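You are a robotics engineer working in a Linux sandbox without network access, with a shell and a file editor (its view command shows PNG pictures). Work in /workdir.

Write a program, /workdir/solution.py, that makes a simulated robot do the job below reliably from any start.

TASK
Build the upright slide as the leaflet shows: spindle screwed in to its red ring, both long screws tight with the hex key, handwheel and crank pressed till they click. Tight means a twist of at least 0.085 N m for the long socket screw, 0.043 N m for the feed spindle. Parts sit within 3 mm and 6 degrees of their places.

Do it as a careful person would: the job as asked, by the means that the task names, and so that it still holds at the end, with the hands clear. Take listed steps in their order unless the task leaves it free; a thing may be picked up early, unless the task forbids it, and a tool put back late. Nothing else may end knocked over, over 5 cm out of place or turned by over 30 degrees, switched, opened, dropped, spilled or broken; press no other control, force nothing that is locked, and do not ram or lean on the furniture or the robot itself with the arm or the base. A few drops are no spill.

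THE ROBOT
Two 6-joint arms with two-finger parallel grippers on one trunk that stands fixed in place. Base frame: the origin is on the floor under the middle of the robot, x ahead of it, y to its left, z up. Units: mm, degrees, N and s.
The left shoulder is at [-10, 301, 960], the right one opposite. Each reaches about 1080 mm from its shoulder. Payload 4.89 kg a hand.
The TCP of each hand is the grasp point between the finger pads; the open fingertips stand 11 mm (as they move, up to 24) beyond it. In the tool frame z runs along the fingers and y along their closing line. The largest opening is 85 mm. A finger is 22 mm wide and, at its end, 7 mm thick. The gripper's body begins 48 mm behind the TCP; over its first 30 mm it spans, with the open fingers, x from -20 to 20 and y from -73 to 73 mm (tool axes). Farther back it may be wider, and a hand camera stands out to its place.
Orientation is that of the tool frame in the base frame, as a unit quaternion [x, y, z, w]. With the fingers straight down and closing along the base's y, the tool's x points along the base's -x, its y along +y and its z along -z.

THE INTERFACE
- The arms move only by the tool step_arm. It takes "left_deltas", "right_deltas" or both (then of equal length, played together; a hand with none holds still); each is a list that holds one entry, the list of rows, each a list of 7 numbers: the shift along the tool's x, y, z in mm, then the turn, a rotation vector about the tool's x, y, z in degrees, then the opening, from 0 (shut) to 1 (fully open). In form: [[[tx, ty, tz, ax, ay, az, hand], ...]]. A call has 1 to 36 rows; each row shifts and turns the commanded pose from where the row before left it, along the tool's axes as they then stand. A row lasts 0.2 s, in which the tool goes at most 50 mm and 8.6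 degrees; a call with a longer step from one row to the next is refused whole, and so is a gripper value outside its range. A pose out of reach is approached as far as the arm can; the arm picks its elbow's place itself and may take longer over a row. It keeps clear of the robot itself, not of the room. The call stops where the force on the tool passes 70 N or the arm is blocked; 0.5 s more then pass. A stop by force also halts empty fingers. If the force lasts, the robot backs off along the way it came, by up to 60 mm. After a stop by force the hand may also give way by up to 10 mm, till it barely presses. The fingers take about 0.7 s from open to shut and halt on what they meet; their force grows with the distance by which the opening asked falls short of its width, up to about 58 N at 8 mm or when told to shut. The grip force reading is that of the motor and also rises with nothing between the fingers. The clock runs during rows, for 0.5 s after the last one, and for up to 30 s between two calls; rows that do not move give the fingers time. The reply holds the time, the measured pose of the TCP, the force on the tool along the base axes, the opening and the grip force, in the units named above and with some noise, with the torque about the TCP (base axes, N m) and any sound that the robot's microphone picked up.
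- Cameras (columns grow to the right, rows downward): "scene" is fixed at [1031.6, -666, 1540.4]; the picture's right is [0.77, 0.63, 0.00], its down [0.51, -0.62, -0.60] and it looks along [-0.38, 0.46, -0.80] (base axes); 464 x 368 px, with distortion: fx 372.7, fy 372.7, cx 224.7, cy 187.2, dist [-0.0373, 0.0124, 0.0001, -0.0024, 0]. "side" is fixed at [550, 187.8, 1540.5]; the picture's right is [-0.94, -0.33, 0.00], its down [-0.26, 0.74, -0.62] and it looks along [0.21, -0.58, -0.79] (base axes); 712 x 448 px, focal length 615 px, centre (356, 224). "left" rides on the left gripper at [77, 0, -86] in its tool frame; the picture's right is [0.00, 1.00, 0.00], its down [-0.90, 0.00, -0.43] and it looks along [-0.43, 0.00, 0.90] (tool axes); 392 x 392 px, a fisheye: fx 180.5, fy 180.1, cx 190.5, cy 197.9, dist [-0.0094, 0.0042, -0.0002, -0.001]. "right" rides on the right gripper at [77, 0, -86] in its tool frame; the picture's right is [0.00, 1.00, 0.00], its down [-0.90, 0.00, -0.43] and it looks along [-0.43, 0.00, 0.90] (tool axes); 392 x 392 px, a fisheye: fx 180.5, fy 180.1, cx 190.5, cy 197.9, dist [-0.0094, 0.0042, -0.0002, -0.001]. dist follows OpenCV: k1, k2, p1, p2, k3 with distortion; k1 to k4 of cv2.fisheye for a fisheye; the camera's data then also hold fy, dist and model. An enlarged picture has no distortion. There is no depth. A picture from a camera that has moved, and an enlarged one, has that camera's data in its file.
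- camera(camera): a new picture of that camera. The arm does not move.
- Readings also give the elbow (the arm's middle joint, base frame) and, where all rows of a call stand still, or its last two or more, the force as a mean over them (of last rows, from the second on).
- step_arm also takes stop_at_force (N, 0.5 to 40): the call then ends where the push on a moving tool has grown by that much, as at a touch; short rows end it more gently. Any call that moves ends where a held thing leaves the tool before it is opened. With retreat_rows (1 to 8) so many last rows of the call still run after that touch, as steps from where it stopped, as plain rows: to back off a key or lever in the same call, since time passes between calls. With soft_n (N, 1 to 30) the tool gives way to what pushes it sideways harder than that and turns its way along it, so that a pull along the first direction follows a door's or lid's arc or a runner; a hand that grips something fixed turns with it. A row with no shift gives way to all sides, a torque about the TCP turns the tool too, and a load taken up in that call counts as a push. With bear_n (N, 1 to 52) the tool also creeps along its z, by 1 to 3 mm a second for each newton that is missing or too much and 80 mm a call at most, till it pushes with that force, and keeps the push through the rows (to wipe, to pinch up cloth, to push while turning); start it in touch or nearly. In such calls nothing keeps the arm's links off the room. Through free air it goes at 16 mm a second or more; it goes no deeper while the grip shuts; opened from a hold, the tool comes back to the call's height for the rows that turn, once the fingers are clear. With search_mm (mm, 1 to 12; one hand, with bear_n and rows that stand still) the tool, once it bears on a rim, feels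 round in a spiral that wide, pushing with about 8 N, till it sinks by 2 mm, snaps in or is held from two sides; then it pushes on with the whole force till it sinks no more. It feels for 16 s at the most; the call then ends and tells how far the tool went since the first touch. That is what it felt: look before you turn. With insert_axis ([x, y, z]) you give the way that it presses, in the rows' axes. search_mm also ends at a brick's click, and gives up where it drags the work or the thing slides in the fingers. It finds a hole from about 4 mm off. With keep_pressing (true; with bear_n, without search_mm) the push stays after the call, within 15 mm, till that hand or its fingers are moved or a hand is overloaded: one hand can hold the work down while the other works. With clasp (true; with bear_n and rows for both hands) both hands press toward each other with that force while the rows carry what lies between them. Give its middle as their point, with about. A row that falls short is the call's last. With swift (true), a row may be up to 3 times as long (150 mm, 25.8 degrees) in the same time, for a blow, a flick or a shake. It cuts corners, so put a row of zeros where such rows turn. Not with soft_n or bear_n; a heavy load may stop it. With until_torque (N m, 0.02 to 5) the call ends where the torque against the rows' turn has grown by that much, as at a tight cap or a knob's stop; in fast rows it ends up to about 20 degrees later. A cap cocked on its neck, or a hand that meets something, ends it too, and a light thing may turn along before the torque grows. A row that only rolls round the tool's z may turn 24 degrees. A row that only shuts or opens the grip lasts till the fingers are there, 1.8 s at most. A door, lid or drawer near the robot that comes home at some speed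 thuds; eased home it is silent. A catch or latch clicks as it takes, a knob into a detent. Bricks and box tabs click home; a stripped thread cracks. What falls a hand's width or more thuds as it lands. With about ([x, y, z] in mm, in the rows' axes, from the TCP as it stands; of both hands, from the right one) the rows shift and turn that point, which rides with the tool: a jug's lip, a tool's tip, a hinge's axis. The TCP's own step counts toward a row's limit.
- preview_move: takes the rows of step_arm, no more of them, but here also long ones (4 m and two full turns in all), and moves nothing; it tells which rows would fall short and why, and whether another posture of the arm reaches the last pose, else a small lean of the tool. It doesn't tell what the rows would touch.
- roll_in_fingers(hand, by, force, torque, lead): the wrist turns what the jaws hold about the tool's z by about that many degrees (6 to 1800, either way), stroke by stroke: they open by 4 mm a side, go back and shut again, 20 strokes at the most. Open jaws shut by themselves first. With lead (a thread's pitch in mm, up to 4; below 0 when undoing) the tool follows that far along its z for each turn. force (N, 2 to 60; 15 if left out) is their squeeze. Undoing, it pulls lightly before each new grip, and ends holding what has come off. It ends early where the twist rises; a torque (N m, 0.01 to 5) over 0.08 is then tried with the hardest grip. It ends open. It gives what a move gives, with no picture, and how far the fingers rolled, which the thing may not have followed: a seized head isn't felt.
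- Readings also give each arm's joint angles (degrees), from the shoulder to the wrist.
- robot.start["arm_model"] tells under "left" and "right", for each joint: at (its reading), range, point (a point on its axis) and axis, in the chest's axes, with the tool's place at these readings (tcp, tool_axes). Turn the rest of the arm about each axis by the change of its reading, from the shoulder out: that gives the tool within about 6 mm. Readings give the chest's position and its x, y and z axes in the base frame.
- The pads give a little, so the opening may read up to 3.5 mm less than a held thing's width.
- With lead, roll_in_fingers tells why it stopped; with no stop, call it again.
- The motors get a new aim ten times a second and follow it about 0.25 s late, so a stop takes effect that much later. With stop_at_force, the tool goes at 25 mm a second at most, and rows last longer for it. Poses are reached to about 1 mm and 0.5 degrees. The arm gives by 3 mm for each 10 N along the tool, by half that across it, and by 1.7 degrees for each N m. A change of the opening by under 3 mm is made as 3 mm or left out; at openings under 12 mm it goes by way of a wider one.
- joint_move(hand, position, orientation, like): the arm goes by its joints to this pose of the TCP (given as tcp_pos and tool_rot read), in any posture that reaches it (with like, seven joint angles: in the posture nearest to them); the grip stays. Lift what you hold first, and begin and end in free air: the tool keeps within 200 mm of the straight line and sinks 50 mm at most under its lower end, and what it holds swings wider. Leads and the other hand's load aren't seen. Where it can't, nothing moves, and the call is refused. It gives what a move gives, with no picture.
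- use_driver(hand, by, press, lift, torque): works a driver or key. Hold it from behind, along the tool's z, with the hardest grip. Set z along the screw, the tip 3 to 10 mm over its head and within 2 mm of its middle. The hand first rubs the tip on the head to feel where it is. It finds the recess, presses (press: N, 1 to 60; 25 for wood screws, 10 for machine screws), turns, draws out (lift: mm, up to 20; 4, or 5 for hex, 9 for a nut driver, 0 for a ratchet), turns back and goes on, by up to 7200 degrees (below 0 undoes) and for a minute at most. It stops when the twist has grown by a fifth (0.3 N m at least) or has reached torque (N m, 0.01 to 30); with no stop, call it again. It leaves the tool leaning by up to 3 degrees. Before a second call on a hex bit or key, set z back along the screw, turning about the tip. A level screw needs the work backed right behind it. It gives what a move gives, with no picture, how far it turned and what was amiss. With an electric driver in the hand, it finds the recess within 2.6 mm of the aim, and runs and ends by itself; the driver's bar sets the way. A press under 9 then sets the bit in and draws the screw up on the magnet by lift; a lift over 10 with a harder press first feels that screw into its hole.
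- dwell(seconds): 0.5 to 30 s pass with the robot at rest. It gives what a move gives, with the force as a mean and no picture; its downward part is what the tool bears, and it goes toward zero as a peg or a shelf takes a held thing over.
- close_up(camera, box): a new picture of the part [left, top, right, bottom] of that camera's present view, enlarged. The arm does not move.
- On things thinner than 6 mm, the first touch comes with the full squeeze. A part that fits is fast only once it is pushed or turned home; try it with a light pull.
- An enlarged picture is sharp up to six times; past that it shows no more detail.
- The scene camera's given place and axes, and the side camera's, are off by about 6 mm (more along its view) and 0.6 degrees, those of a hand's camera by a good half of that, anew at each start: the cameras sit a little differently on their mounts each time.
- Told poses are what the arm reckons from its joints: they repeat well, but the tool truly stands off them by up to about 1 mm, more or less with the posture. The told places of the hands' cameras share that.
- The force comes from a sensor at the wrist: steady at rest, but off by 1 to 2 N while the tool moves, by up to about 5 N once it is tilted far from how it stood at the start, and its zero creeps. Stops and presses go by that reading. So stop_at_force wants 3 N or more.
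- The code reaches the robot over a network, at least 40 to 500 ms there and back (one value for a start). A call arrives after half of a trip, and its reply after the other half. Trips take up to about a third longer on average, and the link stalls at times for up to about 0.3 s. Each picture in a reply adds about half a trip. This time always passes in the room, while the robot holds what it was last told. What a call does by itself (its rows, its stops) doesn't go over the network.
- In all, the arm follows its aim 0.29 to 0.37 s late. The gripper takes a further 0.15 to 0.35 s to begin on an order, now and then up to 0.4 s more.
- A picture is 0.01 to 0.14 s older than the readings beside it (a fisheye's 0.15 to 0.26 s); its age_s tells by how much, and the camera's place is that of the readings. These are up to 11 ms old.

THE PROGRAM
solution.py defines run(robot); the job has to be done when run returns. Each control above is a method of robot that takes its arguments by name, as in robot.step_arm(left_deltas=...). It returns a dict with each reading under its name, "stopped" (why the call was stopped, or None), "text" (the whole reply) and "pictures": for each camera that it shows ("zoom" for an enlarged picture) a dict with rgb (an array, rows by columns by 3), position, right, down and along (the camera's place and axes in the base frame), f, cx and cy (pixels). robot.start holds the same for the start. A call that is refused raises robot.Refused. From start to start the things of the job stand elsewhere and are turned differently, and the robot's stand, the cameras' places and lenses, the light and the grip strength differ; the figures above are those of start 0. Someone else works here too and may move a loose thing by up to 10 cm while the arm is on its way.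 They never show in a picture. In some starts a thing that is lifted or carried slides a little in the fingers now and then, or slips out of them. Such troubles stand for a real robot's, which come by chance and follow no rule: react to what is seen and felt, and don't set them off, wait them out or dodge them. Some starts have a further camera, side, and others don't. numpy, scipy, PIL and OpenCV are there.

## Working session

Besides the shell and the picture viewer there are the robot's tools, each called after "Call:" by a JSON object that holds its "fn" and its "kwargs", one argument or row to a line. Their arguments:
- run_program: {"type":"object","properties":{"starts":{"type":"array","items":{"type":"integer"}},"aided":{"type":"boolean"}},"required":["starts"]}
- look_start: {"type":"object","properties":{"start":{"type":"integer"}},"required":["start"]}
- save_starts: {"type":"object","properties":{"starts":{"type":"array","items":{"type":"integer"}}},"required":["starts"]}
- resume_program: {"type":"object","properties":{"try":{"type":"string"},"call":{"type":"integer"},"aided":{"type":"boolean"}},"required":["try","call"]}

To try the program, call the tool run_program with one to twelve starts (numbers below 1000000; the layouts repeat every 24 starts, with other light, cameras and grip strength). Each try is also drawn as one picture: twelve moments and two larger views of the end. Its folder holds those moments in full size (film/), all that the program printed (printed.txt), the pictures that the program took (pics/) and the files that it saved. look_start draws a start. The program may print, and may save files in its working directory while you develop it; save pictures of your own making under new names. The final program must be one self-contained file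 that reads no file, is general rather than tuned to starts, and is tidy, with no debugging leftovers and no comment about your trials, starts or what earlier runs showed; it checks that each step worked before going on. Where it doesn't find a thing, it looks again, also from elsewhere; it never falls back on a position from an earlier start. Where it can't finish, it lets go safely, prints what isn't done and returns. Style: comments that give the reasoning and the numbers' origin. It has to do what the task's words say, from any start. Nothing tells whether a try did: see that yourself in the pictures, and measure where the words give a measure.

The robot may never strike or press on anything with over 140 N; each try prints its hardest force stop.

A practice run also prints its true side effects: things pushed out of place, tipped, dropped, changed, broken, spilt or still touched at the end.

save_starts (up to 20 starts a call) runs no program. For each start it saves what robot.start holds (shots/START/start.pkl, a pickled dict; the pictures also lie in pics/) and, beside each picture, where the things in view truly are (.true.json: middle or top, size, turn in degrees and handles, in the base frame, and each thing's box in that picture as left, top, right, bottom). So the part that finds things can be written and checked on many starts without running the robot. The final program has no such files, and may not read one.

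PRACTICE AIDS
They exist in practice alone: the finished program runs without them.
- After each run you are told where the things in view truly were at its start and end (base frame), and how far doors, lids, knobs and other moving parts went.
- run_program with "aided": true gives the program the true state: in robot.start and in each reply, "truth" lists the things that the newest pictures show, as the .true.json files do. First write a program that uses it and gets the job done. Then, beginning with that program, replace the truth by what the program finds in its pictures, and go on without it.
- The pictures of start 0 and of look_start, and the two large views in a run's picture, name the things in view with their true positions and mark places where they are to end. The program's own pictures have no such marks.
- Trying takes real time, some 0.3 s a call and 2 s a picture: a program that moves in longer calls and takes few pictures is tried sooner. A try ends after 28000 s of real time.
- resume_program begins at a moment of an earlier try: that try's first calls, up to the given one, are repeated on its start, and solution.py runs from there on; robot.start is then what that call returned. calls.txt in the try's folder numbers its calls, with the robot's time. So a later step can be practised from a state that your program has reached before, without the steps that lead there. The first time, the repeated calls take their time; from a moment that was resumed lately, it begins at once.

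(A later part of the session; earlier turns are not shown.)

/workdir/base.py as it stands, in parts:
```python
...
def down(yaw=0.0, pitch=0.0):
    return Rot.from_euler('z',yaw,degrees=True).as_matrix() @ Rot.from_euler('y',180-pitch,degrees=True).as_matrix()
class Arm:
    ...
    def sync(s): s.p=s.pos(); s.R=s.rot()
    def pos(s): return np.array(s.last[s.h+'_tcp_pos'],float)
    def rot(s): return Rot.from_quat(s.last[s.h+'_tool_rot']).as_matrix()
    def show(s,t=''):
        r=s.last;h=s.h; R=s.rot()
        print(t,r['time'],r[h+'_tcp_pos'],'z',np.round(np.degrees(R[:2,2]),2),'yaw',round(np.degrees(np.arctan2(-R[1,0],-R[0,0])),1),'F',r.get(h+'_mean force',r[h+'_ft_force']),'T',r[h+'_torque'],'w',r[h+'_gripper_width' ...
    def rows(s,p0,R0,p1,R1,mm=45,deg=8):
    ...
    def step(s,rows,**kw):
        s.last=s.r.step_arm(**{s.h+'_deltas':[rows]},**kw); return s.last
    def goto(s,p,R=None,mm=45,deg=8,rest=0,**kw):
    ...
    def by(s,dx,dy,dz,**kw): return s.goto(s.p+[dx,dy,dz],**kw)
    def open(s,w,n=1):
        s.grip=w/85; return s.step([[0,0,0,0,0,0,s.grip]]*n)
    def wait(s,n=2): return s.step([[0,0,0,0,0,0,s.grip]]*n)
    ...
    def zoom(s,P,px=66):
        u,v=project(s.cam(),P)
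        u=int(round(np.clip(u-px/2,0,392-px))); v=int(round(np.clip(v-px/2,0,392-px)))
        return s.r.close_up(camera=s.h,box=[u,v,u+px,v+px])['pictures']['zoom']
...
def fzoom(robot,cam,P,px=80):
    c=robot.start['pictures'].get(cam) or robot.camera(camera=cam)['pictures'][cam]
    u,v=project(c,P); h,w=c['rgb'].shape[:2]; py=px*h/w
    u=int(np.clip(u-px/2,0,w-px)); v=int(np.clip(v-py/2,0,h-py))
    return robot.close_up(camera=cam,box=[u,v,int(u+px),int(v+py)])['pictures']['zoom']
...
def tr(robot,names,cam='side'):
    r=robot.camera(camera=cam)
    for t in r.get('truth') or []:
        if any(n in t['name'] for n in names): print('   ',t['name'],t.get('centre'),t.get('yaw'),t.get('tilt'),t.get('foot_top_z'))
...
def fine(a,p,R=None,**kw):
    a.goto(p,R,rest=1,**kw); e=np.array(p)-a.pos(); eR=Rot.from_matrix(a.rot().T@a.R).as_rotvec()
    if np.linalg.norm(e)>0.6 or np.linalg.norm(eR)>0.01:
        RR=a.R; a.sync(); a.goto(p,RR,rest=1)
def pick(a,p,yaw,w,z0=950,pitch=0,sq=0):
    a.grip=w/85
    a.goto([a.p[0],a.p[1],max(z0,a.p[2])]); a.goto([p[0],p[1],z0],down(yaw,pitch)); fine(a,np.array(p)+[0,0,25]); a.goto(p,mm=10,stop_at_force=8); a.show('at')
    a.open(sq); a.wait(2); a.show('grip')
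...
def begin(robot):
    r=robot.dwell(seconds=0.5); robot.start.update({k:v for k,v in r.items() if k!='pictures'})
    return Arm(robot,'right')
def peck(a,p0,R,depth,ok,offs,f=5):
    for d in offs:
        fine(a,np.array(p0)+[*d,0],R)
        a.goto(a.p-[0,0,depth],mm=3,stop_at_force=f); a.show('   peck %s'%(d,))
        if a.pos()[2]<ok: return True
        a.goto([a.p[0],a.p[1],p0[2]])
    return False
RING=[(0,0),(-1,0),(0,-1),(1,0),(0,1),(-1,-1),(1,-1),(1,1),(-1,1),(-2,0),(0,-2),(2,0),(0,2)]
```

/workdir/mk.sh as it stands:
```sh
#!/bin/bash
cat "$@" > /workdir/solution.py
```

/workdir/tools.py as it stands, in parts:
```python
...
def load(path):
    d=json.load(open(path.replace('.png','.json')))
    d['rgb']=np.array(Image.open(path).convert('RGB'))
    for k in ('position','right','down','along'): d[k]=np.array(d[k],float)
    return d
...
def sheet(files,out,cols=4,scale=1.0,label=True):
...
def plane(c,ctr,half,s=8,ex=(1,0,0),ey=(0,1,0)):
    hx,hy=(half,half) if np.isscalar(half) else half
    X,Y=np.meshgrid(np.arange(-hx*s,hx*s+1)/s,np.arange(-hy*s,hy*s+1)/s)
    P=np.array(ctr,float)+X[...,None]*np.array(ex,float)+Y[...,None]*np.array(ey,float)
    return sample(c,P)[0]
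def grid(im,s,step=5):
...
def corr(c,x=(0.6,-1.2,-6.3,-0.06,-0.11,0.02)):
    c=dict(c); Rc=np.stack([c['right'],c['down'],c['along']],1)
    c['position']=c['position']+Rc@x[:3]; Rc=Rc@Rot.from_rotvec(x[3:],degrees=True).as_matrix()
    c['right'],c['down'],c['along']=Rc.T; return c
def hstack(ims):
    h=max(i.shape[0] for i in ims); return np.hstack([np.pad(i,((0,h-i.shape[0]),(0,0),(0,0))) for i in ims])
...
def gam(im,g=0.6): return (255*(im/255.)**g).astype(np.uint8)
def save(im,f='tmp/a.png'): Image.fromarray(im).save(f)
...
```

Call:
{"fn": "resume_program", "kwargs": {
  "try": "016_start0",
  "call": 191,
  "aided": true
}}

```text
start 0: the program ran to its end; ended at 572 s after 138 calls; force stops 0; side effects: slide key is still touched; picture: runs/017_start0/film.png
truly, at the start (base frame, mm): slide foot middle [836.0, -300.0, 751.0], turned 58.0 degrees; guide column middle [685.0, -190.0, 794.0], turned -90.0 degrees; red buffer ring middle [665.0, -272.0, 744.0], turned 32.0 degrees; guide column middle [730.0, -190.0, 794.0], turned -90.0 degrees; red buffer ring middle [836.0, -531.0, 744.0], turned -68.0 degrees; slide table middle [633.0, -77.0, 761.0], turned -90.0 degrees; thrust ring middle [671.0, -317.0, 743.0], turned 68.0 degrees; head plate middle [703.0, -364.0, 748.0], turned -175.0 degrees; graduated collar middle [652.0, -508.0, 746.0], turned -6.0 degrees; long socket screw middle [684.0, -122.0, 806.0], turned -90.0 degrees; long socket screw middle [720.0, -122.0, 806.0], turned -90.0 degrees; feed spindle middle [775.0, -190.0, 786.0], turned -90.0 degrees; slide handwheel middle [710.0, -440.0, 748.0], turned 87.0 degrees; crank handle middle [613.0, -183.0, 746.0], turned 57.0 degrees; stepped shaft middle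 [680.0, -10.0, 774.0], turned -90.0 degrees; short shaft middle [715.0, -10.0, 767.0], turned -90.0 degrees
truly, at the end (base frame, mm): slide foot middle [836.0, -300.0, 751.0], turned 58.0 degrees; guide column middle [849.0, -280.0, 802.0], turned -13.0 degrees; guide column middle [822.0, -321.0, 802.0], turned -20.0 degrees; slide table middle [832.0, -298.0, 791.0], turned -123.0 degrees; thrust ring middle [836.0, -300.0, 848.0], turned 130.0 degrees; head plate middle [836.0, -300.0, 856.0], turned -123.0 degrees; graduated collar middle [652.0, -508.0, 746.0], turned -6.0 degrees; long socket screw middle [878.0, -362.0, 744.0], turned 106.0 degrees; long socket screw middle [888.0, -361.0, 757.0], turned -113.0 degrees; feed spindle middle [836.0, -300.0, 844.0], turned -33.0 degrees; slide handwheel middle [710.0, -440.0, 748.0], turned 87.0 degrees; crank handle middle [613.0, -183.0, 746.0], turned 57.0 degrees; blue hex key middle [848.0, -281.0, 935.0], turned -122.0 degrees; leaflet middle [1089.0, -281.0, 873.0], turned -89.0 degrees; cover screw middle [820.0, -10.0, 761.0], turned -90.0 degrees; black shaft middle [750.0, -10.0, 777.0], turned -90.0 degrees
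topped in row 4 (right hand): the force on the tool changed by as much as was asked; the commanded pose now lies on the row's line, as far along as t
   peck (-2, 0) 536.2 [821.8, -321.7, 995.0] z [-1.24  1.07] yaw -32.0 F [0.4, -0.1, 0.5] T [0.01, 0.03, 0.03] w 9.6 57.7 stopped in row 4 (right hand): the force on the tool changed by as much as was asked; the commanded pose now lies on the row's line, as far along as t
   peck (0, -2) 539.6 [823.4, -323.7, 994.9] z [-1.24  1.07] yaw -32.0 F [-0.1, 0.1, 1.6] T [-0.06, -0.03, 0.02] w 9.6 57.5 stopped in row 4 (right hand): the force on the tool changed by as much as was asked; the commanded pose now lies on the row's line, as far along as t
   peck (2, 0) 543.1 [825.5, -321.7, 994.7] z [-1.24  1.07] yaw -32.0 F [0.3, 0.0, 1.0] T [-0.01, 0.02, 0.01] w 9.6 57.4 stopped in row 4 (right hand): the force on the tool changed by as much as was asked; the commanded pose now lies on the row's line, as far along as t
   peck (0, 2) 546.5 [823.4, -319.6, 994.9] z [-1.24  1.07] yaw -32.0 F [0.8, 0.6, 0.9] T [-0.1, 0.06, 0.02] w 9.6 57.8 stopped in row 4 (right hand): the force on the tool changed by as much as was asked; the commanded pose now lies on the row's line, as far along as t
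ins 548.6 [823.2, -319.6, 994.4] z [-1.24  1.07] yaw -32.0 F [0.2, 0.1, 0.4] T [-0.06, 0.0, 0.01] w 9.6 57.5 stopped in row 3 (right hand): the force on the tool changed by as much as was asked; the commanded pose now lies on the row's line, as far along as t
    head plate [836.0, -300.0, 856.0] -123.0 0 [848.0, 864.0]
    long socket screw [878.0, -362.0, 744.0] 106.0 89 [735.0, 752.0]
    long socket screw [818.0, -317.0, 926.0] -122.0 7 [864.0, 988.0]
    head plate [836.0, -300.0, 856.0] -123.0 0 [848.0, 864.0]
    long socket screw [878.0, -362.0, 744.0] 106.0 89 [735.0, 752.0]
    long socket screw [888.0, -361.0, 757.0] -113.0 101 [738.0, 775.0]
at 561.1 [775.3, -123.1, 854.8] z [ 0. -0.] yaw 90.2 F [0.1, 0.1, 0.2] T [-0.04, 0.02, 0.03] w 40.0 0.1 
grip 563.8 [775.3, -123.1, 854.8] z [ 0. -0.] yaw 90.2 F [0.19, -0.02, 0.21] T [-0.03, 0.03, 0.03] w 15.9 57.9 
    blue hex key [776.0, -124.0, 952.0] -90.0 3 [897.0, 1006.0]
over 571.4 [848.5, -280.1, 992.5] z [0.1  0.06] yaw 58.0 F [-0.1, -0.1, -0.1] T [0.0, -0.02, 0.04] w 15.9 57.6 
    long socket screw [878.0, -362.0, 744.0] 106.0 89 [735.0, 752.0]
    long socket screw [888.0, -361.0, 757.0] -113.0 101 [738.0, 775.0]
    blue hex key [848.0, -281.0, 935.0] -122.0 3 [880.0, 990.0]
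```

```bash
cd /workdir;  python3 -c "
from tools import *
fs=sorted(glob.glob('runs/017_start0/pics/*zoom.png'))[-5:]; sheet(fs,'tmp/a.png',3,0.7)"; tail -1 runs/017_start0/calls.txt; cut -c1-150 runs/017_start0/printed.txt
```

```text
329 571.7 s camera
[ 1.33504319e-14 -8.22258928e-15 -1.24038744e+02]
    long socket screw [848.0, -280.0, 931.0] -122.0 3 [869.0, 993.0]
    long socket screw [720.0, -122.0, 806.0] -90.0 2 [744.0, 868.0]
   peck (0, 0) 428.8 [848.8, -280.6, 994.8] z [-1.01  0.64] yaw -31.8 F [0.5, 0.4, 1.9] T [-0.06, 0.03, 0.02] w 9.6 57.9 stopped in row 4 (right hand)
   peck (-1, 0) 432.3 [848.8, -280.7, 994.4] z [-1.01  0.64] yaw -31.8 F [0.8, -0.2, 1.0] T [-0.01, 0.08, 0.03] w 9.6 57.6 stopped in row 4 (right han
   peck (0, -1) 436.9 [849.4, -281.4, 994.3] z [-1.35  1.11] yaw -32.3 F [-0.1, 0.2, 1.5] T [-0.06, -0.04, 0.04] w 9.6 57.3 stopped in row 4 (right ha
   peck (1, 0) 440.6 [850.5, -281.0, 994.5] z [-1.35  1.11] yaw -32.3 F [-0.2, 0.1, 0.9] T [-0.04, -0.06, 0.04] w 9.6 58.4 stopped in row 4 (right han
   peck (0, 1) 444.1 [849.7, -280.3, 994.7] z [-1.35  1.11] yaw -32.3 F [0.1, -0.2, 0.9] T [0.01, -0.01, 0.03] w 9.6 57.8 stopped in row 4 (right hand
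   peck (-1, -1) 448.7 [848.0, -281.4, 994.4] z [-1.01  0.64] yaw -31.8 F [-0.3, 0.5, 1.1] T [-0.07, -0.08, 0.03] w 9.6 58.0 stopped in row 5 (right h
   peck (1, -1) 452.1 [850.2, -282.2, 994.5] z [-1.01  0.64] yaw -31.8 F [-0.3, 0.0, 1.1] T [-0.04, -0.03, 0.02] w 9.6 56.9 stopped in row 4 (right ha
   peck (1, 1) 456.8 [850.0, -279.9, 994.5] z [-1.48  0.67] yaw -32.3 F [0.0, -0.2, 0.3] T [-0.01, -0.04, 0.01] w 9.6 57.7 stopped in row 5 (right han
   peck (-1, 1) 460.3 [848.8, -280.1, 994.2] z [-1.48  0.67] yaw -32.3 F [0.6, 0.9, 0.9] T [-0.11, 0.04, 0.02] w 9.6 57.8 stopped in row 5 (right hand
   peck (-2, 0) 463.8 [848.0, -281.0, 994.6] z [-1.48  0.67] yaw -32.3 F [0.0, 0.4, 1.5] T [-0.09, -0.03, 0.02] w 9.6 57.9 stopped in row 4 (right han
   peck (0, -2) 468.4 [849.9, -282.8, 994.3] z [-1.17  0.93] yaw -31.7 F [0.4, 0.1, 0.7] T [-0.08, 0.02, 0.02] w 9.6 57.4 stopped in row 5 (right hand
   peck (2, 0) 471.9 [851.5, -280.4, 994.3] z [-1.13  1.04] yaw -31.7 F [0.4, 0.7, 0.1] T [-0.15, 0.02, 0.01] w 9.6 57.8 stopped in row 4 (right hand)
   peck (0, 2) 475.4 [849.9, -279.2, 994.3] z [-1.13  1.04] yaw -31.7 F [0.8, 0.3, 1.8] T [-0.09, 0.05, 0.01] w 9.6 57.8 stopped in row 4 (right hand)
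ins 477.5 [849.7, -279.3, 994.0] z [-1.13  1.04] yaw -31.7 F [0.4, 0.2, 1.0] T [-0.1, 0.03, 0.02] w 9.6 57.4 stopped in row 3 (right hand): the force 
    head plate [836.0, -300.0, 856.0] -123.0 0 [848.0, 864.0]
    long socket screw [846.0, -277.0, 926.0] -122.0 6 [864.0, 988.0]
    long socket screw [720.0, -122.0, 806.0] -90.0 2 [744.0, 868.0]
    head plate [836.0, -300.0, 856.0] -123.0 0 [848.0, 864.0]
    long socket screw [878.0, -362.0, 744.0] 106.0 89 [735.0, 752.0]
    long socket screw [720.0, -122.0, 806.0] -90.0 2 [744.0, 868.0]
at 487.8 [720.0, -121.8, 875.2] z [-0.11  0.11] yaw 0.0 F [0.4, 0.3, 0.4] T [-0.08, 0.05, 0.01] w 31.9 0.0 
grip 490.6 [720.0, -121.8, 875.3] z [-0.11  0.11] yaw 0.0 F [0.48, 0.36, 0.62] T [-0.09, 0.04, 0.01] w 9.6 58.0 
    long socket screw [878.0, -362.0, 744.0] 106.0 89 [735.0, 752.0]
    long socket screw [720.0, -122.0, 961.0] -90.0 2 [899.0, 1023.0]
[ 1.33504319e-14 -8.22258928e-15 -1.24038744e+02]
    long socket screw [878.0, -362.0, 744.0] 106.0 89 [735.0, 752.0]
    long socket screw [822.0, -321.0, 931.0] -122.0 3 [869.0, 993.0]
   peck (0, 0) 499.5 [823.4, -321.3, 995.1] z [-1.23  0.71] yaw -32.0 F [0.9, 0.0, 1.2] T [-0.03, 0.07, 0.03] w 9.6 57.9 stopped in row 5 (right hand)
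   peck (-1, 0) 504.1 [821.9, -321.0, 995.2] z [-1.23  0.71] yaw -32.0 F [0.1, 0.4, 1.3] T [-0.1, -0.02, 0.03] w 9.6 57.2 stopped in row 4 (right hand
   peck (0, -1) 508.7 [823.4, -321.8, 994.9] z [-1.23  0.71] yaw -32.0 F [0.3, 0.7, 1.3] T [-0.13, -0.02, 0.02] w 9.6 58.5 stopped in row 4 (right han
   peck (1, 0) 513.3 [824.6, -322.3, 995.2] z [-1.23  0.71] yaw -32.0 F [0.7, 0.2, 0.9] T [-0.02, 0.06, 0.02] w 9.6 58.3 stopped in row 4 (right hand)
   peck (0, 1) 516.8 [823.3, -320.9, 995.3] z [-1.23  0.71] yaw -32.0 F [0.3, 0.0, 1.4] T [-0.03, -0.02, 0.04] w 9.6 57.9 stopped in row 4 (right hand
   peck (-1, -1) 521.4 [822.7, -322.0, 995.0] z [-1.23  0.71] yaw -32.0 F [0.4, 0.0, 0.9] T [-0.07, 0.04, 0.03] w 9.6 57.7 stopped in row 5 (right han
   peck (1, -1) 524.8 [824.8, -322.5, 995.1] z [-1.23  0.71] yaw -32.0 F [-0.1, 0.4, 1.4] T [-0.09, -0.07, 0.03] w 9.6 57.2 stopped in row 4 (right ha
   peck (1, 1) 528.2 [824.8, -320.4, 995.0] z [-1.23  0.71] yaw -32.0 F [0.3, 0.4, 1.6] T [-0.08, 0.01, 0.01] w 9.6 57.7 stopped in row 4 (right hand)
   peck (-1, 1) 532.7 [822.4, -321.0, 995.2] z [-1.24  1.07] yaw -32.0 F [0.0, 0.1, 1.3] T [-0.01, 0.01, 0.01] w 9.6 57.6 stopped in row 4 (right hand
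   peck (-2, 0) 536.2 [821.8, -321.7, 995.0] z [-1.24  1.07] yaw -32.0 F [0.4, -0.1, 0.5] T [0.01, 0.03, 0.03] w 9.6 57.7 stopped in row 4 (right hand
   peck (0, -2) 539.6 [823.4, -323.7, 994.9] z [-1.24  1.07] yaw -32.0 F [-0.1, 0.1, 1.6] T [-0.06, -0.03, 0.02] w 9.6 57.5 stopped in row 4 (right ha
   peck (2, 0) 543.1 [825.5, -321.7, 994.7] z [-1.24  1.07] yaw -32.0 F [0.3, 0.0, 1.0] T [-0.01, 0.02, 0.01] w 9.6 57.4 stopped in row 4 (right hand)
   peck (0, 2) 546.5 [823.4, -319.6, 994.9] z [-1.24  1.07] yaw -32.0 F [0.8, 0.6, 0.9] T [-0.1, 0.06, 0.02] w 9.6 57.8 stopped in row 4 (right hand):
ins 548.6 [823.2, -319.6, 994.4] z [-1.24  1.07] yaw -32.0 F [0.2, 0.1, 0.4] T [-0.06, 0.0, 0.01] w 9.6 57.5 stopped in row 3 (right hand): the force 
    head plate [836.0, -300.0, 856.0] -123.0 0 [848.0, 864.0]
    long socket screw [878.0, -362.0, 744.0] 106.0 89 [735.0, 752.0]
    long socket screw [818.0, -317.0, 926.0] -122.0 7 [864.0, 988.0]
    head plate [836.0, -300.0, 856.0] -123.0 0 [848.0, 864.0]
    long socket screw [878.0, -362.0, 744.0] 106.0 89 [735.0, 752.0]
    long socket screw [888.0, -361.0, 757.0] -113.0 101 [738.0, 775.0]
at 561.1 [775.3, -123.1, 854.8] z [ 0. -0.] yaw 90.2 F [0.1, 0.1, 0.2] T [-0.04, 0.02, 0.03] w 40.0 0.1 
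grip 563.8 [775.3, -123.1, 854.8] z [ 0. -0.] yaw 90.2 F [0.19, -0.02, 0.21] T [-0.03, 0.03, 0.03] w 15.9 57.9 
    blue hex key [776.0, -124.0, 952.0] -90.0 3 [897.0, 1006.0]
over 571.4 [848.5, -280.1, 992.5] z [0.1  0.06] yaw 58.0 F [-0.1, -0.1, -0.1] T [0.0, -0.02, 0.04] w 15.9 57.6 
    long socket screw [878.0, -362.0, 744.0] 106.0 89 [735.0, 752.0]
    long socket screw [888.0, -361.0, 757.0] -113.0 101 [738.0, 775.0]
    blue hex key [848.0, -281.0, 935.0] -122.0 3 [880.0, 990.0]
```

View /workdir/tmp/a.png

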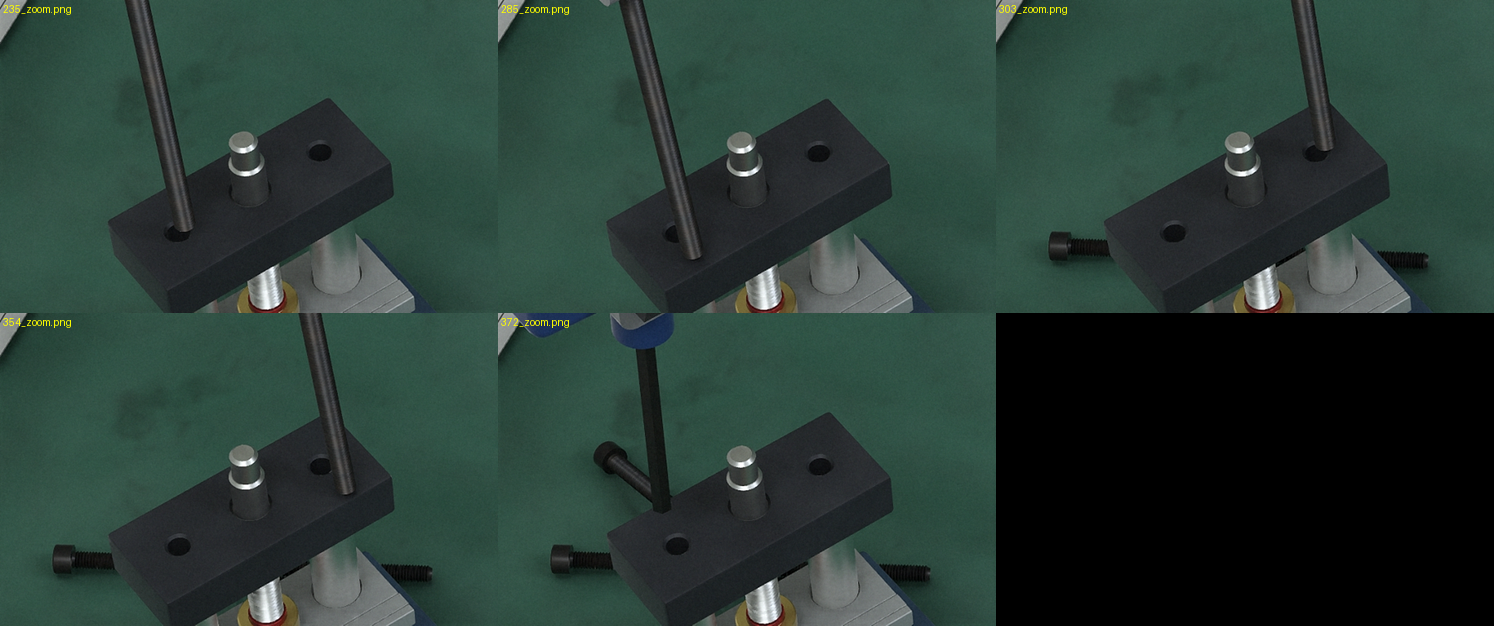

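```bash
cd /workdir && sed -i "s/(r\['stopped'\] or '')\[:150\]/(r['stopped'] or '')[:22]/" base.py && cat > t1.py <<'EOF'
def run(robot):
    a=begin(robot); a.grip=0
    G=np.array([835.8,-300.6,0]); u=np.array([np.cos(np.radians(57.5)),np.sin(np.radians(57.5)),0])
    def put(sg,hx,tx):
        H=G+sg*24*u
        R=down(FY-90)@Rot.from_euler('y',np.arctan2(tx-hx,124)*-1).as_matrix()
        tip=np.array([tx,0,131.])
        p=np.array([H[0],H[1],864+5])-R@tip
        a.goto([p[0],p[1],1030],R); 
        fine(a,p,R); fzoom(robot,'side',F+[0,0,110],100); tr(robot,['socket'])
        if not peck(a,p,R,15,p[2]-10,RING[:5],3): return False
        a.goto([a.p[0],a.p[1],870],mm=5,stop_at_force=5,soft_n=2); a.show('ins'); tr(robot,['socket','head'])
        fzoom(robot,'side',F+[0,0,110],100)
        if a.pos()[2]>900: return False
        a.open(22); a.wait(2); a.sync(); a.by(0,0,80); tr(robot,['socket','head']); return True
    if not put(1,-1.6,1.9): return
    pick(a,[720,-122,875],0,32,z0=960)
    a.by(0,0,45,mm=15); a.by(0,0,110,rest=2); tr(robot,['socket'])
    if not put(-1,-1.6,1.9): return
    pick(a,[776,-123,852],0,85,z0=960)
    a.by(0,0,45,mm=15); a.by(0,0,110,rest=2); tr(robot,['key'])
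    H=G+24*u
    a.goto([H[0],H[1],a.p[2]],down(FY)); fine(a,[H[0],H[1],877+108+5]); a.show('over'); fzoom(robot,'side',F+[0,0,110],100);tr(robot,['socket','key'])
    for k in range(3):
        a.last=robot.use_driver(hand='right',by=3000,press=10,lift=5,torque=0.15); a.show('drv'); tr(robot,['socket','key','foot']); fzoom(robot,'side',F+[0,0,110],100)
        if a.last['stopped']: break
EOF
./mk.sh base.py t1.py
```

```text
(no output)
```

Call:
{"fn": "resume_program", "kwargs": {
  "try": "016_start0",
  "call": 191,
  "aided": true
}}

```text
start 0: the program ran to its end; ended at 645 s after 71 calls; force stops 0; side effects: slide key is still touched; picture: runs/018_start0/film.png
truly, at the start (base frame, mm): slide foot middle [836.0, -300.0, 751.0], turned 58.0 degrees; guide column middle [685.0, -190.0, 794.0], turned -90.0 degrees; red buffer ring middle [665.0, -272.0, 744.0], turned 32.0 degrees; guide column middle [730.0, -190.0, 794.0], turned -90.0 degrees; red buffer ring middle [836.0, -531.0, 744.0], turned -68.0 degrees; slide table middle [633.0, -77.0, 761.0], turned -90.0 degrees; thrust ring middle [671.0, -317.0, 743.0], turned 68.0 degrees; head plate middle [703.0, -364.0, 748.0], turned -175.0 degrees; graduated collar middle [652.0, -508.0, 746.0], turned -6.0 degrees; long socket screw middle [684.0, -122.0, 806.0], turned -90.0 degrees; long socket screw middle [720.0, -122.0, 806.0], turned -90.0 degrees; feed spindle middle [775.0, -190.0, 786.0], turned -90.0 degrees; slide handwheel middle [710.0, -440.0, 748.0], turned 87.0 degrees; crank handle middle [613.0, -183.0, 746.0], turned 57.0 degrees; stepped shaft middle [680.0, -10.0, 774.0], turned -90.0 degrees; short shaft middle [715.0, -10.0, 767.0], turned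 -90.0 degrees
truly, at the end (base frame, mm): slide foot middle [836.0, -300.0, 751.0], turned 58.0 degrees; guide column middle [849.0, -281.0, 802.0], turned -13.0 degrees; guide column middle [823.0, -321.0, 802.0], turned -19.0 degrees; slide table middle [833.0, -298.0, 791.0], turned -123.0 degrees; head plate middle [836.0, -300.0, 856.0], turned -123.0 degrees; graduated collar middle [652.0, -508.0, 746.0], turned -6.0 degrees; long socket screw middle [849.0, -280.0, 808.0], turned 1.0 degrees; long socket screw middle [823.0, -321.0, 814.0], turned -130.0 degrees; feed spindle middle [836.0, -300.0, 844.0], turned -32.0 degrees; slide handwheel middle [710.0, -440.0, 748.0], turned 87.0 degrees; crank handle middle [613.0, -183.0, 746.0], turned 57.0 degrees; blue hex key middle [848.0, -280.0, 919.0], turned -145.0 degrees; leaflet middle [1089.0, -281.0, 873.0], turned -89.0 degrees; cover screw middle [820.0, -10.0, 761.0], turned -90.0 degrees; cover screw middle [785.0, -10.0, 761.0], turned -90.0 degrees; black shaft middle [750.0, -10.0, 777.0], turned -90.0 degrees
   long socket screw [823.0, -322.0, 932.0] -122.0 0 [870.0, 994.0]
   peck (0, 0) 460.0 [821.0, -319.7, 985.2] z [ 1.24 -1.07] yaw -32.2 F [0.4, 0.4, 0.5] T [-0.04, 0.07, 0.02] w 9.6 57.8 
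ins 465.0 [821.2, -320.5, 886.5] z [ 1.16 -0.93] yaw -32.2 F [0.5, -0.2, 0.9] T [0.03, 0.07, 0.04] w 9.6 57.6 stopped in row 23 (rig
    head plate [836.0, -301.0, 856.0] -122.0 0 [848.0, 864.0]
    long socket screw [849.0, -280.0, 814.0] -123.0 0 [752.0, 876.0]
    long socket screw [823.0, -322.0, 818.0] -122.0 0 [756.0, 880.0]
    head plate [836.0, -300.0, 856.0] -123.0 0 [848.0, 864.0]
    long socket screw [849.0, -280.0, 814.0] -123.0 0 [752.0, 876.0]
    long socket screw [823.0, -321.0, 814.0] -130.0 0 [752.0, 876.0]
at 476.8 [776.0, -123.4, 852.2] z [ 0.23 -0.34] yaw 0.3 F [-0.4, -0.1, 0.6] T [0.0, -0.07, 0.04] w 85.3 0.1 
grip 480.1 [776.1, -123.5, 852.5] z [ 0.23 -0.34] yaw 0.3 F [-0.4, 0.04, 0.56] T [0.01, -0.05, 0.04] w 67.9 57.7 
    blue hex key [775.0, -122.0, 952.0] -90.0 1 [898.0, 1006.0]
over 487.9 [848.2, -280.0, 989.6] z [-0.22  0.4 ] yaw 57.7 F [0.1, 0.2, 0.0] T [-0.05, 0.02, 0.02] w 67.9 57.6 
    long socket screw [849.0, -280.0, 814.0] -123.0 0 [752.0, 876.0]
    long socket screw [823.0, -321.0, 814.0] -130.0 0 [752.0, 876.0]
    blue hex key [846.0, -280.0, 934.0] -32.0 2 [880.0, 988.0]
drv 551.8 [848.0, -281.2, 984.0] z [-1.27  1.12] yaw -139.6 F [0.2, 0.9, -1.0] T [-0.14, 0.03, 0.0] w 67.9 57.2  turned: 814.0
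    slide foot [836.0, -300.0, 751.0] 58.0 0 [740.0, 762.0]
    long socket screw [849.0, -280.0, 811.0] 154.0 0 [749.0, 873.0]
    long socket screw [823.0, -321.0, 814.0] -130.0 0 [752.0, 876.0]
    blue hex key [848.0, -281.0, 929.0] 130.0 0 [876.0, 982.0]
drv 605.3 [848.1, -280.0, 981.4] z [-1.35  0.75] yaw -142.3 F [0.4, -0.2, -0.9] T [0.01, 0.06, 0.0] w 67.9 57.1  turned: 782.0
    slide foot [836.0, -300.0, 751.0] 58.0 0 [740.0, 762.0]
    long socket screw [849.0, -280.0, 809.0] 94.0 0 [747.0, 871.0]
    long socket screw [823.0, -321.0, 814.0] -130.0 0 [752.0, 876.0]
    blue hex key [848.0, -280.0, 926.0] 128.0 0 [873.0, 979.0]
drv 644.2 [848.6, -280.3, 974.1] z [-0.74 -1.16] yaw -55.5 F [0.2, 0.3, 1.2] T [-0.08, 0.05, 0.03] w 67.9 57.0 the twist has grown turned: 441.0
    slide foot [836.0, -300.0, 751.0] 58.0 0 [740.0, 762.0]
    long socket screw [849.0, -280.0, 808.0] 1.0 0 [746.0, 870.0]
    long socket screw [823.0, -321.0, 814.0] -130.0 0 [752.0, 876.0]
    blue hex key [848.0, -280.0, 919.0] -145.0 0 [866.0, 972.0]
```

```bash
cd /workdir;  python3 -c "
from tools import *
fs=sorted(glob.glob('runs/018_start0/pics/*zoom.png'))[-6:]; sheet(fs,'tmp/a.png',3,0.7)"; tail -1 runs/018_start0/calls.txt; cut -c1-250 runs/018_start0/printed.txt | head -24
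```

```text
262 644.6 s close_up
    long socket screw [849.0, -280.0, 932.0] -122.0 0 [870.0, 994.0]
    long socket screw [720.0, -122.0, 806.0] -90.0 2 [744.0, 868.0]
   peck (0, 0) 430.1 [847.0, -279.9, 984.4] z [ 1.52 -0.92] yaw -32.3 F [-0.4, 0.3, 1.0] T [-0.07, -0.06, 0.02] w 9.6 57.9 
ins 435.2 [847.7, -280.0, 886.5] z [ 1.15 -0.57] yaw -32.3 F [-0.1, -0.2, 0.4] T [0.0, 0.02, 0.04] w 9.6 57.1 stopped in row 23 (rig
    head plate [836.0, -301.0, 856.0] -123.0 0 [848.0, 864.0]
    long socket screw [849.0, -281.0, 818.0] -122.0 1 [756.0, 880.0]
    long socket screw [720.0, -122.0, 806.0] -90.0 2 [744.0, 868.0]
    head plate [835.0, -301.0, 856.0] -123.0 0 [848.0, 864.0]
    long socket screw [849.0, -280.0, 814.0] -123.0 0 [752.0, 876.0]
    long socket screw [720.0, -122.0, 806.0] -90.0 2 [744.0, 868.0]
at 446.4 [719.8, -121.9, 874.4] z [-0.23 -0.23] yaw -0.0 F [0.2, 0.3, 0.7] T [-0.05, 0.03, 0.02] w 31.9 0.0 
grip 449.0 [719.8, -121.9, 874.3] z [-0.46 -0.23] yaw -0.0 F [0.33, 0.45, 0.75] T [-0.08, 0.06, 0.02] w 9.6 57.7 
    long socket screw [849.0, -280.0, 814.0] -123.0 0 [752.0, 876.0]
    long socket screw [720.0, -122.0, 961.0] -90.0 2 [899.0, 1024.0]
    long socket screw [849.0, -280.0, 814.0] -123.0 0 [752.0, 876.0]
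    long socket screw [823.0, -322.0, 932.0] -122.0 0 [870.0, 994.0]
   peck (0, 0) 460.0 [821.0, -319.7, 985.2] z [ 1.24 -1.07] yaw -32.2 F [0.4, 0.4, 0.5] T [-0.04, 0.07, 0.02] w 9.6 57.8 
ins 465.0 [821.2, -320.5, 886.5] z [ 1.16 -0.93] yaw -32.2 F [0.5, -0.2, 0.9] T [0.03, 0.07, 0.04] w 9.6 57.6 stopped in row 23 (rig
    head plate [836.0, -301.0, 856.0] -122.0 0 [848.0, 864.0]
    long socket screw [849.0, -280.0, 814.0] -123.0 0 [752.0, 876.0]
    long socket screw [823.0, -322.0, 818.0] -122.0 0 [756.0, 880.0]
    head plate [836.0, -300.0, 856.0] -123.0 0 [848.0, 864.0]
    long socket screw [849.0, -280.0, 814.0] -123.0 0 [752.0, 876.0]
    long socket screw [823.0, -321.0, 814.0] -130.0 0 [752.0, 876.0]
```

View /workdir/tmp/a.png

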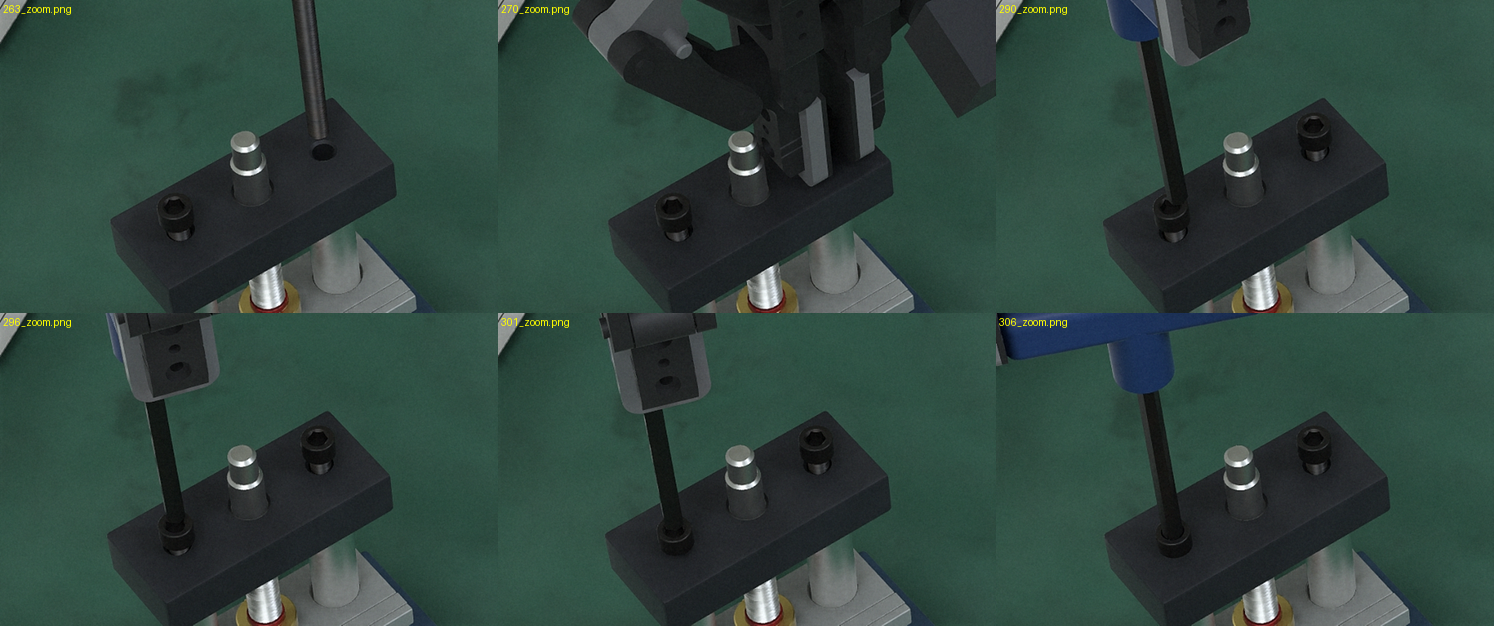

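```bash
cd /workdir && python3 -c "
from tools import *
L=lambda n:corr(load('runs/010_start0/pics/%s_zoom.png'%n))
a=grid(gam(plane(L('047'),[613,-183,745.2],26,9)),9,5)
b=grid(gam(plane(L('028'),[710,-440,754.7],30,8)),8,5)
save(hstack([a,b]))
"
```

```text
(no output)
```

View /workdir/tmp/a.png

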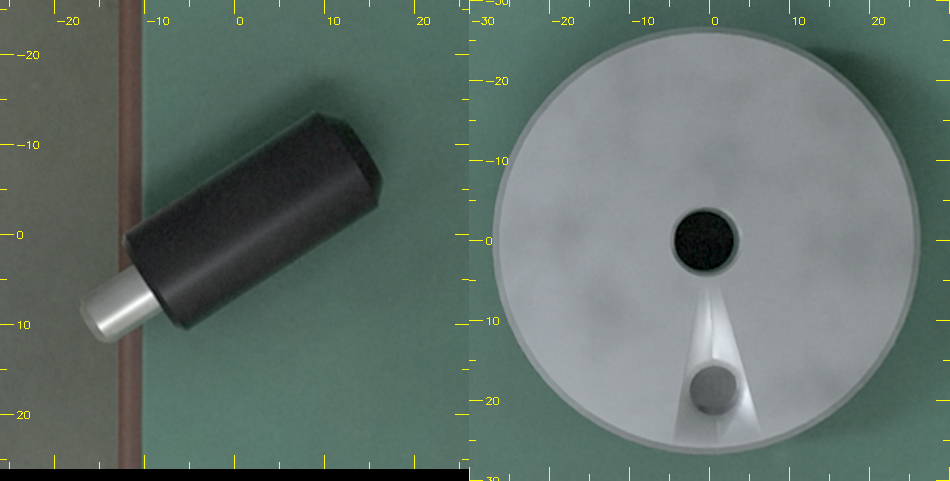

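```bash
cd /workdir && cat > t1.py <<'EOF'
def run(robot):
    a=begin(robot); a.grip=0
    a.by(0,0,-140,mm=20,stop_at_force=5); a.open(25); a.wait(2); a.sync(); a.by(0,0,80)
    G=np.array([835.8,-300.6,0]); u=np.array([np.cos(np.radians(57.5)),np.sin(np.radians(57.5)),0])
    pick(a,[652,-508,763],0,45,z0=950)
    a.by(0,0,180); a.goto([G[0],G[1],a.p[2]],down(FY)); fine(a,[G[0],G[1],886+23+5]); a.show('above')
    a.goto([G[0],G[1],880],mm=4,stop_at_force=6); a.show('ins')
    a.open(42); a.wait(2); a.by(0,0,60); tr(robot,['collar','spindle'])
    pick(a,[709.6,-440,761],87,75,z0=950)
    a.by(0,0,180); a.goto(a.p,down(0)); a.goto([G[0],G[1],a.p[2]],down(-122)); fine(a,[G[0],G[1],886+21+5]); a.show('above')
    a.goto([G[0],G[1],890],mm=3,stop_at_force=6); a.show('ins'); tr(robot,['wheel'])
    for n in (12,25,40,52):
        a.step([[0,0,0,0,0,0,a.grip]]*6,bear_n=n); a.show('bear'); tr(robot,['wheel'])
        if 'click' in a.last['text']: break
    fzoom(robot,'side',F+[0,0,125],100)
    a.open(75); a.wait(2); a.sync(); a.by(0,0,60); tr(robot,['collar','spindle','wheel','foot'])
    ax=np.array([np.cos(np.radians(147)),np.sin(np.radians(147)),0]); R=down(-33,-15)
    p=np.array([613,-183,746.3])-6*ax-R@[0,0,19.6]
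    pick(a,p,-33,30,z0=950,pitch=-15)
    a.by(0,0,200,rest=2); a.zoom(a.pos()+a.rot()@[8,0,22],80); tr(robot,['crank'])
    H=G-19*u+[0,0,892.5+5]; R=down(-15,75); tip=np.array([23.2,0,25.8]); p=H-R@tip
    a.goto(p+[0,0,60],R); fine(a,p,R); a.show('above'); fzoom(robot,'side',F+[0,0,135],100); tr(robot,['crank'])
    a.goto(p-[0,0,20],mm=2,stop_at_force=6); a.show('ins'); tr(robot,['crank']); fzoom(robot,'side',F+[0,0,135],100)
EOF
./mk.sh base.py t1.py
```

```text
(no output)
```

Call:
{"fn": "resume_program", "kwargs": {
  "try": "016_start0",
  "call": 191,
  "aided": true
}}

```text
start 0: the program ran to its end; ended at 516 s after 69 calls; force stops 0; side effects: slide crank is still touched; picture: runs/019_start0/film.png
truly, at the start (base frame, mm): slide foot middle [836.0, -300.0, 751.0], turned 58.0 degrees; guide column middle [685.0, -190.0, 794.0], turned -90.0 degrees; red buffer ring middle [665.0, -272.0, 744.0], turned 32.0 degrees; guide column middle [730.0, -190.0, 794.0], turned -90.0 degrees; red buffer ring middle [836.0, -531.0, 744.0], turned -68.0 degrees; slide table middle [633.0, -77.0, 761.0], turned -90.0 degrees; thrust ring middle [671.0, -317.0, 743.0], turned 68.0 degrees; head plate middle [703.0, -364.0, 748.0], turned -175.0 degrees; graduated collar middle [652.0, -508.0, 746.0], turned -6.0 degrees; long socket screw middle [684.0, -122.0, 806.0], turned -90.0 degrees; long socket screw middle [720.0, -122.0, 806.0], turned -90.0 degrees; feed spindle middle [775.0, -190.0, 786.0], turned -90.0 degrees; slide handwheel middle [710.0, -440.0, 748.0], turned 87.0 degrees; crank handle middle [613.0, -183.0, 746.0], turned 57.0 degrees; stepped shaft middle [680.0, -10.0, 774.0], turned -90.0 degrees; short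 shaft middle [715.0, -10.0, 767.0], turned -90.0 degrees
truly, at the end (base frame, mm): slide foot middle [836.0, -300.0, 751.0], turned 58.0 degrees; guide column middle [849.0, -280.0, 802.0], turned -13.0 degrees; guide column middle [823.0, -321.0, 802.0], turned -19.0 degrees; slide table middle [833.0, -299.0, 791.0], turned -123.0 degrees; thrust ring middle [837.0, -301.0, 848.0], turned 129.0 degrees; head plate middle [836.0, -301.0, 856.0], turned -123.0 degrees; graduated collar middle [836.0, -301.0, 870.0], turned 52.0 degrees; long socket screw middle [684.0, -122.0, 806.0], turned -90.0 degrees; long socket screw middle [720.0, -122.0, 806.0], turned -90.0 degrees; feed spindle middle [836.0, -301.0, 844.0], turned -32.0 degrees; slide handwheel middle [836.0, -301.0, 885.0], turned -125.0 degrees; crank handle middle [826.0, -317.0, 904.0], turned 73.0 degrees; blue hex key middle [776.0, -124.0, 797.0], turned -90.0 degrees; leaflet middle [1089.0, -281.0, 873.0], turned -89.0 degrees; black shaft middle [750.0, -10.0, 777.0], turned -90.0 degrees; cover screw middle [820.0, -10.0, 761.0], turned -90.0 degrees
.03, 0.01] w 25.2 57.6 
ins 452.4 [836.1, -300.5, 886.7] z [0.2  0.11] yaw 58.2 F [-0.2, 0.5, 1.4] T [-0.08, -0.02, 0.02] w 25.2 57.9 stopped in row 9 (righ
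    graduated collar [836.0, -301.0, 870.0] 52.0 0 [864.0, 876.0]
    feed spindle [836.0, -301.0, 844.0] -33.0 0 [801.0, 886.0]
at 463.8 [708.9, -440.2, 761.1] z [0. 0.] yaw 87.2 F [1.1, 0.0, 0.4] T [-0.02, 0.15, 0.03] w 75.1 0.1 
grip 467.1 [709.0, -440.2, 761.2] z [ 0.16 -0.  ] yaw 87.2 F [0.86, -0.21, 0.4] T [0.01, 0.12, 0.05] w 53.9 57.0 
above 477.7 [835.2, -300.7, 911.2] z [ 0.16 -0.04] yaw -121.7 F [0.5, 0.4, -1.8] T [-0.08, 0.07, 0.02] w 53.9 56.8 
ins 479.3 [835.8, -300.6, 905.1] z [ 0.16 -0.04] yaw -121.7 F [0.4, 0.2, -1.3] T [-0.02, 0.05, 0.01] w 53.9 57.3 stopped in row 5 (righ
    slide handwheel [835.0, -301.0, 892.0] -122.0 1 [884.0, 901.0]
bear 481.4 [835.9, -300.2, 899.2] z [0.1  0.06] yaw -121.7 F [-1.22, 0.32, 7.53] T [0.02, 0.16, 0.01] w 53.9 57.1 
    slide handwheel [836.0, -301.0, 886.0] -122.0 1 [878.0, 895.0]
bear 483.4 [836.8, -300.4, 898.5] z [0.1  0.06] yaw -122.3 F [-1.31, -0.09, 20.45] T [0.02, 0.03, 0.02] w 53.9 57.2 
    slide handwheel [836.0, -301.0, 886.0] -123.0 0 [878.0, 894.0]
bear 485.4 [837.2, -300.1, 882.8] z [0.2  0.11] yaw -122.1 F [-0.88, -0.11, 25.38] T [-0.09, 0.08, 0.04] w 53.6 56.4 
    slide handwheel [836.0, -301.0, 886.0] -123.0 0 [878.0, 894.0]
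bear 487.5 [836.5, -300.6, 859.4] z [ 0.07 -0.36] yaw -122.0 F [-2.53, -0.4, 29.21] T [-0.16, 0.67, 0.03] w 53.9 49.7  heard: snap
    slide handwheel [836.0, -301.0, 885.0] -125.0 0 [877.0, 893.0]
    slide foot [836.0, -300.0, 751.0] 58.0 0 [740.0, 762.0]
    graduated collar [836.0, -301.0, 870.0] 52.0 0 [864.0, 876.0]
    feed spindle [836.0, -301.0, 844.0] -33.0 0 [801.0, 886.0]
    slide handwheel [836.0, -301.0, 885.0] -125.0 0 [877.0, 893.0]
at 502.2 [622.7, -189.2, 765.1] z [-12.31   8.03] yaw -33.0 F [-0.5, 0.7, -0.1] T [-0.09, -0.08, 0.04] w 30.4 0.0 
grip 504.9 [622.8, -189.3, 765.1] z [-12.31   8.03] yaw -33.0 F [-0.52, 0.8, -0.06] T [-0.13, -0.07, 0.05] w 12.8 58.1 
    crank handle [612.0, -182.0, 946.0] 57.0 90 [939.0, 952.0]
above 512.8 [807.5, -312.2, 927.0] z [ 53.42 -14.26] yaw -14.2 F [1.0, -1.5, 1.8] T [0.09, 0.31, 0.18] w 12.8 57.4 
    crank handle [826.0, -318.0, 917.0] 73.0 0 [899.0, 935.0]
ins 515.7 [806.9, -311.7, 914.3] z [ 53.56 -14.09] yaw -14.9 F [1.3, -1.3, 3.6] T [0.13, 0.36, 0.2] w 12.8 57.0 stopped in row 10 (rig
    crank handle [826.0, -317.0, 904.0] 73.0 0 [886.0, 922.0]
```

```bash
cd /workdir;  python3 -c "
from tools import *
fs=sorted(glob.glob('runs/019_start0/pics/*zoom.png'))[-4:]; sheet(fs,'tmp/a.png',2,0.8)"; tail -1 runs/019_start0/calls.txt; cut -c1-250 runs/019_start0/printed.txt | head -12
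```

```text
260 516.0 s close_up
at 440.1 [652.4, -507.7, 763.0] z [0. 0.] yaw 0.3 F [0.1, 0.5, 0.1] T [-0.07, 0.01, 0.03] w 44.7 0.0 
grip 443.3 [652.4, -507.7, 763.2] z [0.11 0.  ] yaw 0.3 F [0.11, 0.44, 0.41] T [-0.08, 0.01, 0.03] w 25.2 57.5 
above 449.7 [835.5, -300.9, 914.0] z [0.2  0.11] yaw 58.2 F [0.3, 0.2, 0.3] T [-0.04, 0.03, 0.01] w 25.2 57.6 
ins 452.4 [836.1, -300.5, 886.7] z [0.2  0.11] yaw 58.2 F [-0.2, 0.5, 1.4] T [-0.08, -0.02, 0.02] w 25.2 57.9 stopped in row 9 (righ
    graduated collar [836.0, -301.0, 870.0] 52.0 0 [864.0, 876.0]
    feed spindle [836.0, -301.0, 844.0] -33.0 0 [801.0, 886.0]
at 463.8 [708.9, -440.2, 761.1] z [0. 0.] yaw 87.2 F [1.1, 0.0, 0.4] T [-0.02, 0.15, 0.03] w 75.1 0.1 
grip 467.1 [709.0, -440.2, 761.2] z [ 0.16 -0.  ] yaw 87.2 F [0.86, -0.21, 0.4] T [0.01, 0.12, 0.05] w 53.9 57.0 
above 477.7 [835.2, -300.7, 911.2] z [ 0.16 -0.04] yaw -121.7 F [0.5, 0.4, -1.8] T [-0.08, 0.07, 0.02] w 53.9 56.8 
ins 479.3 [835.8, -300.6, 905.1] z [ 0.16 -0.04] yaw -121.7 F [0.4, 0.2, -1.3] T [-0.02, 0.05, 0.01] w 53.9 57.3 stopped in row 5 (righ
    slide handwheel [835.0, -301.0, 892.0] -122.0 1 [884.0, 901.0]
bear 481.4 [835.9, -300.2, 899.2] z [0.1  0.06] yaw -121.7 F [-1.22, 0.32, 7.53] T [0.02, 0.16, 0.01] w 53.9 57.1 
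```

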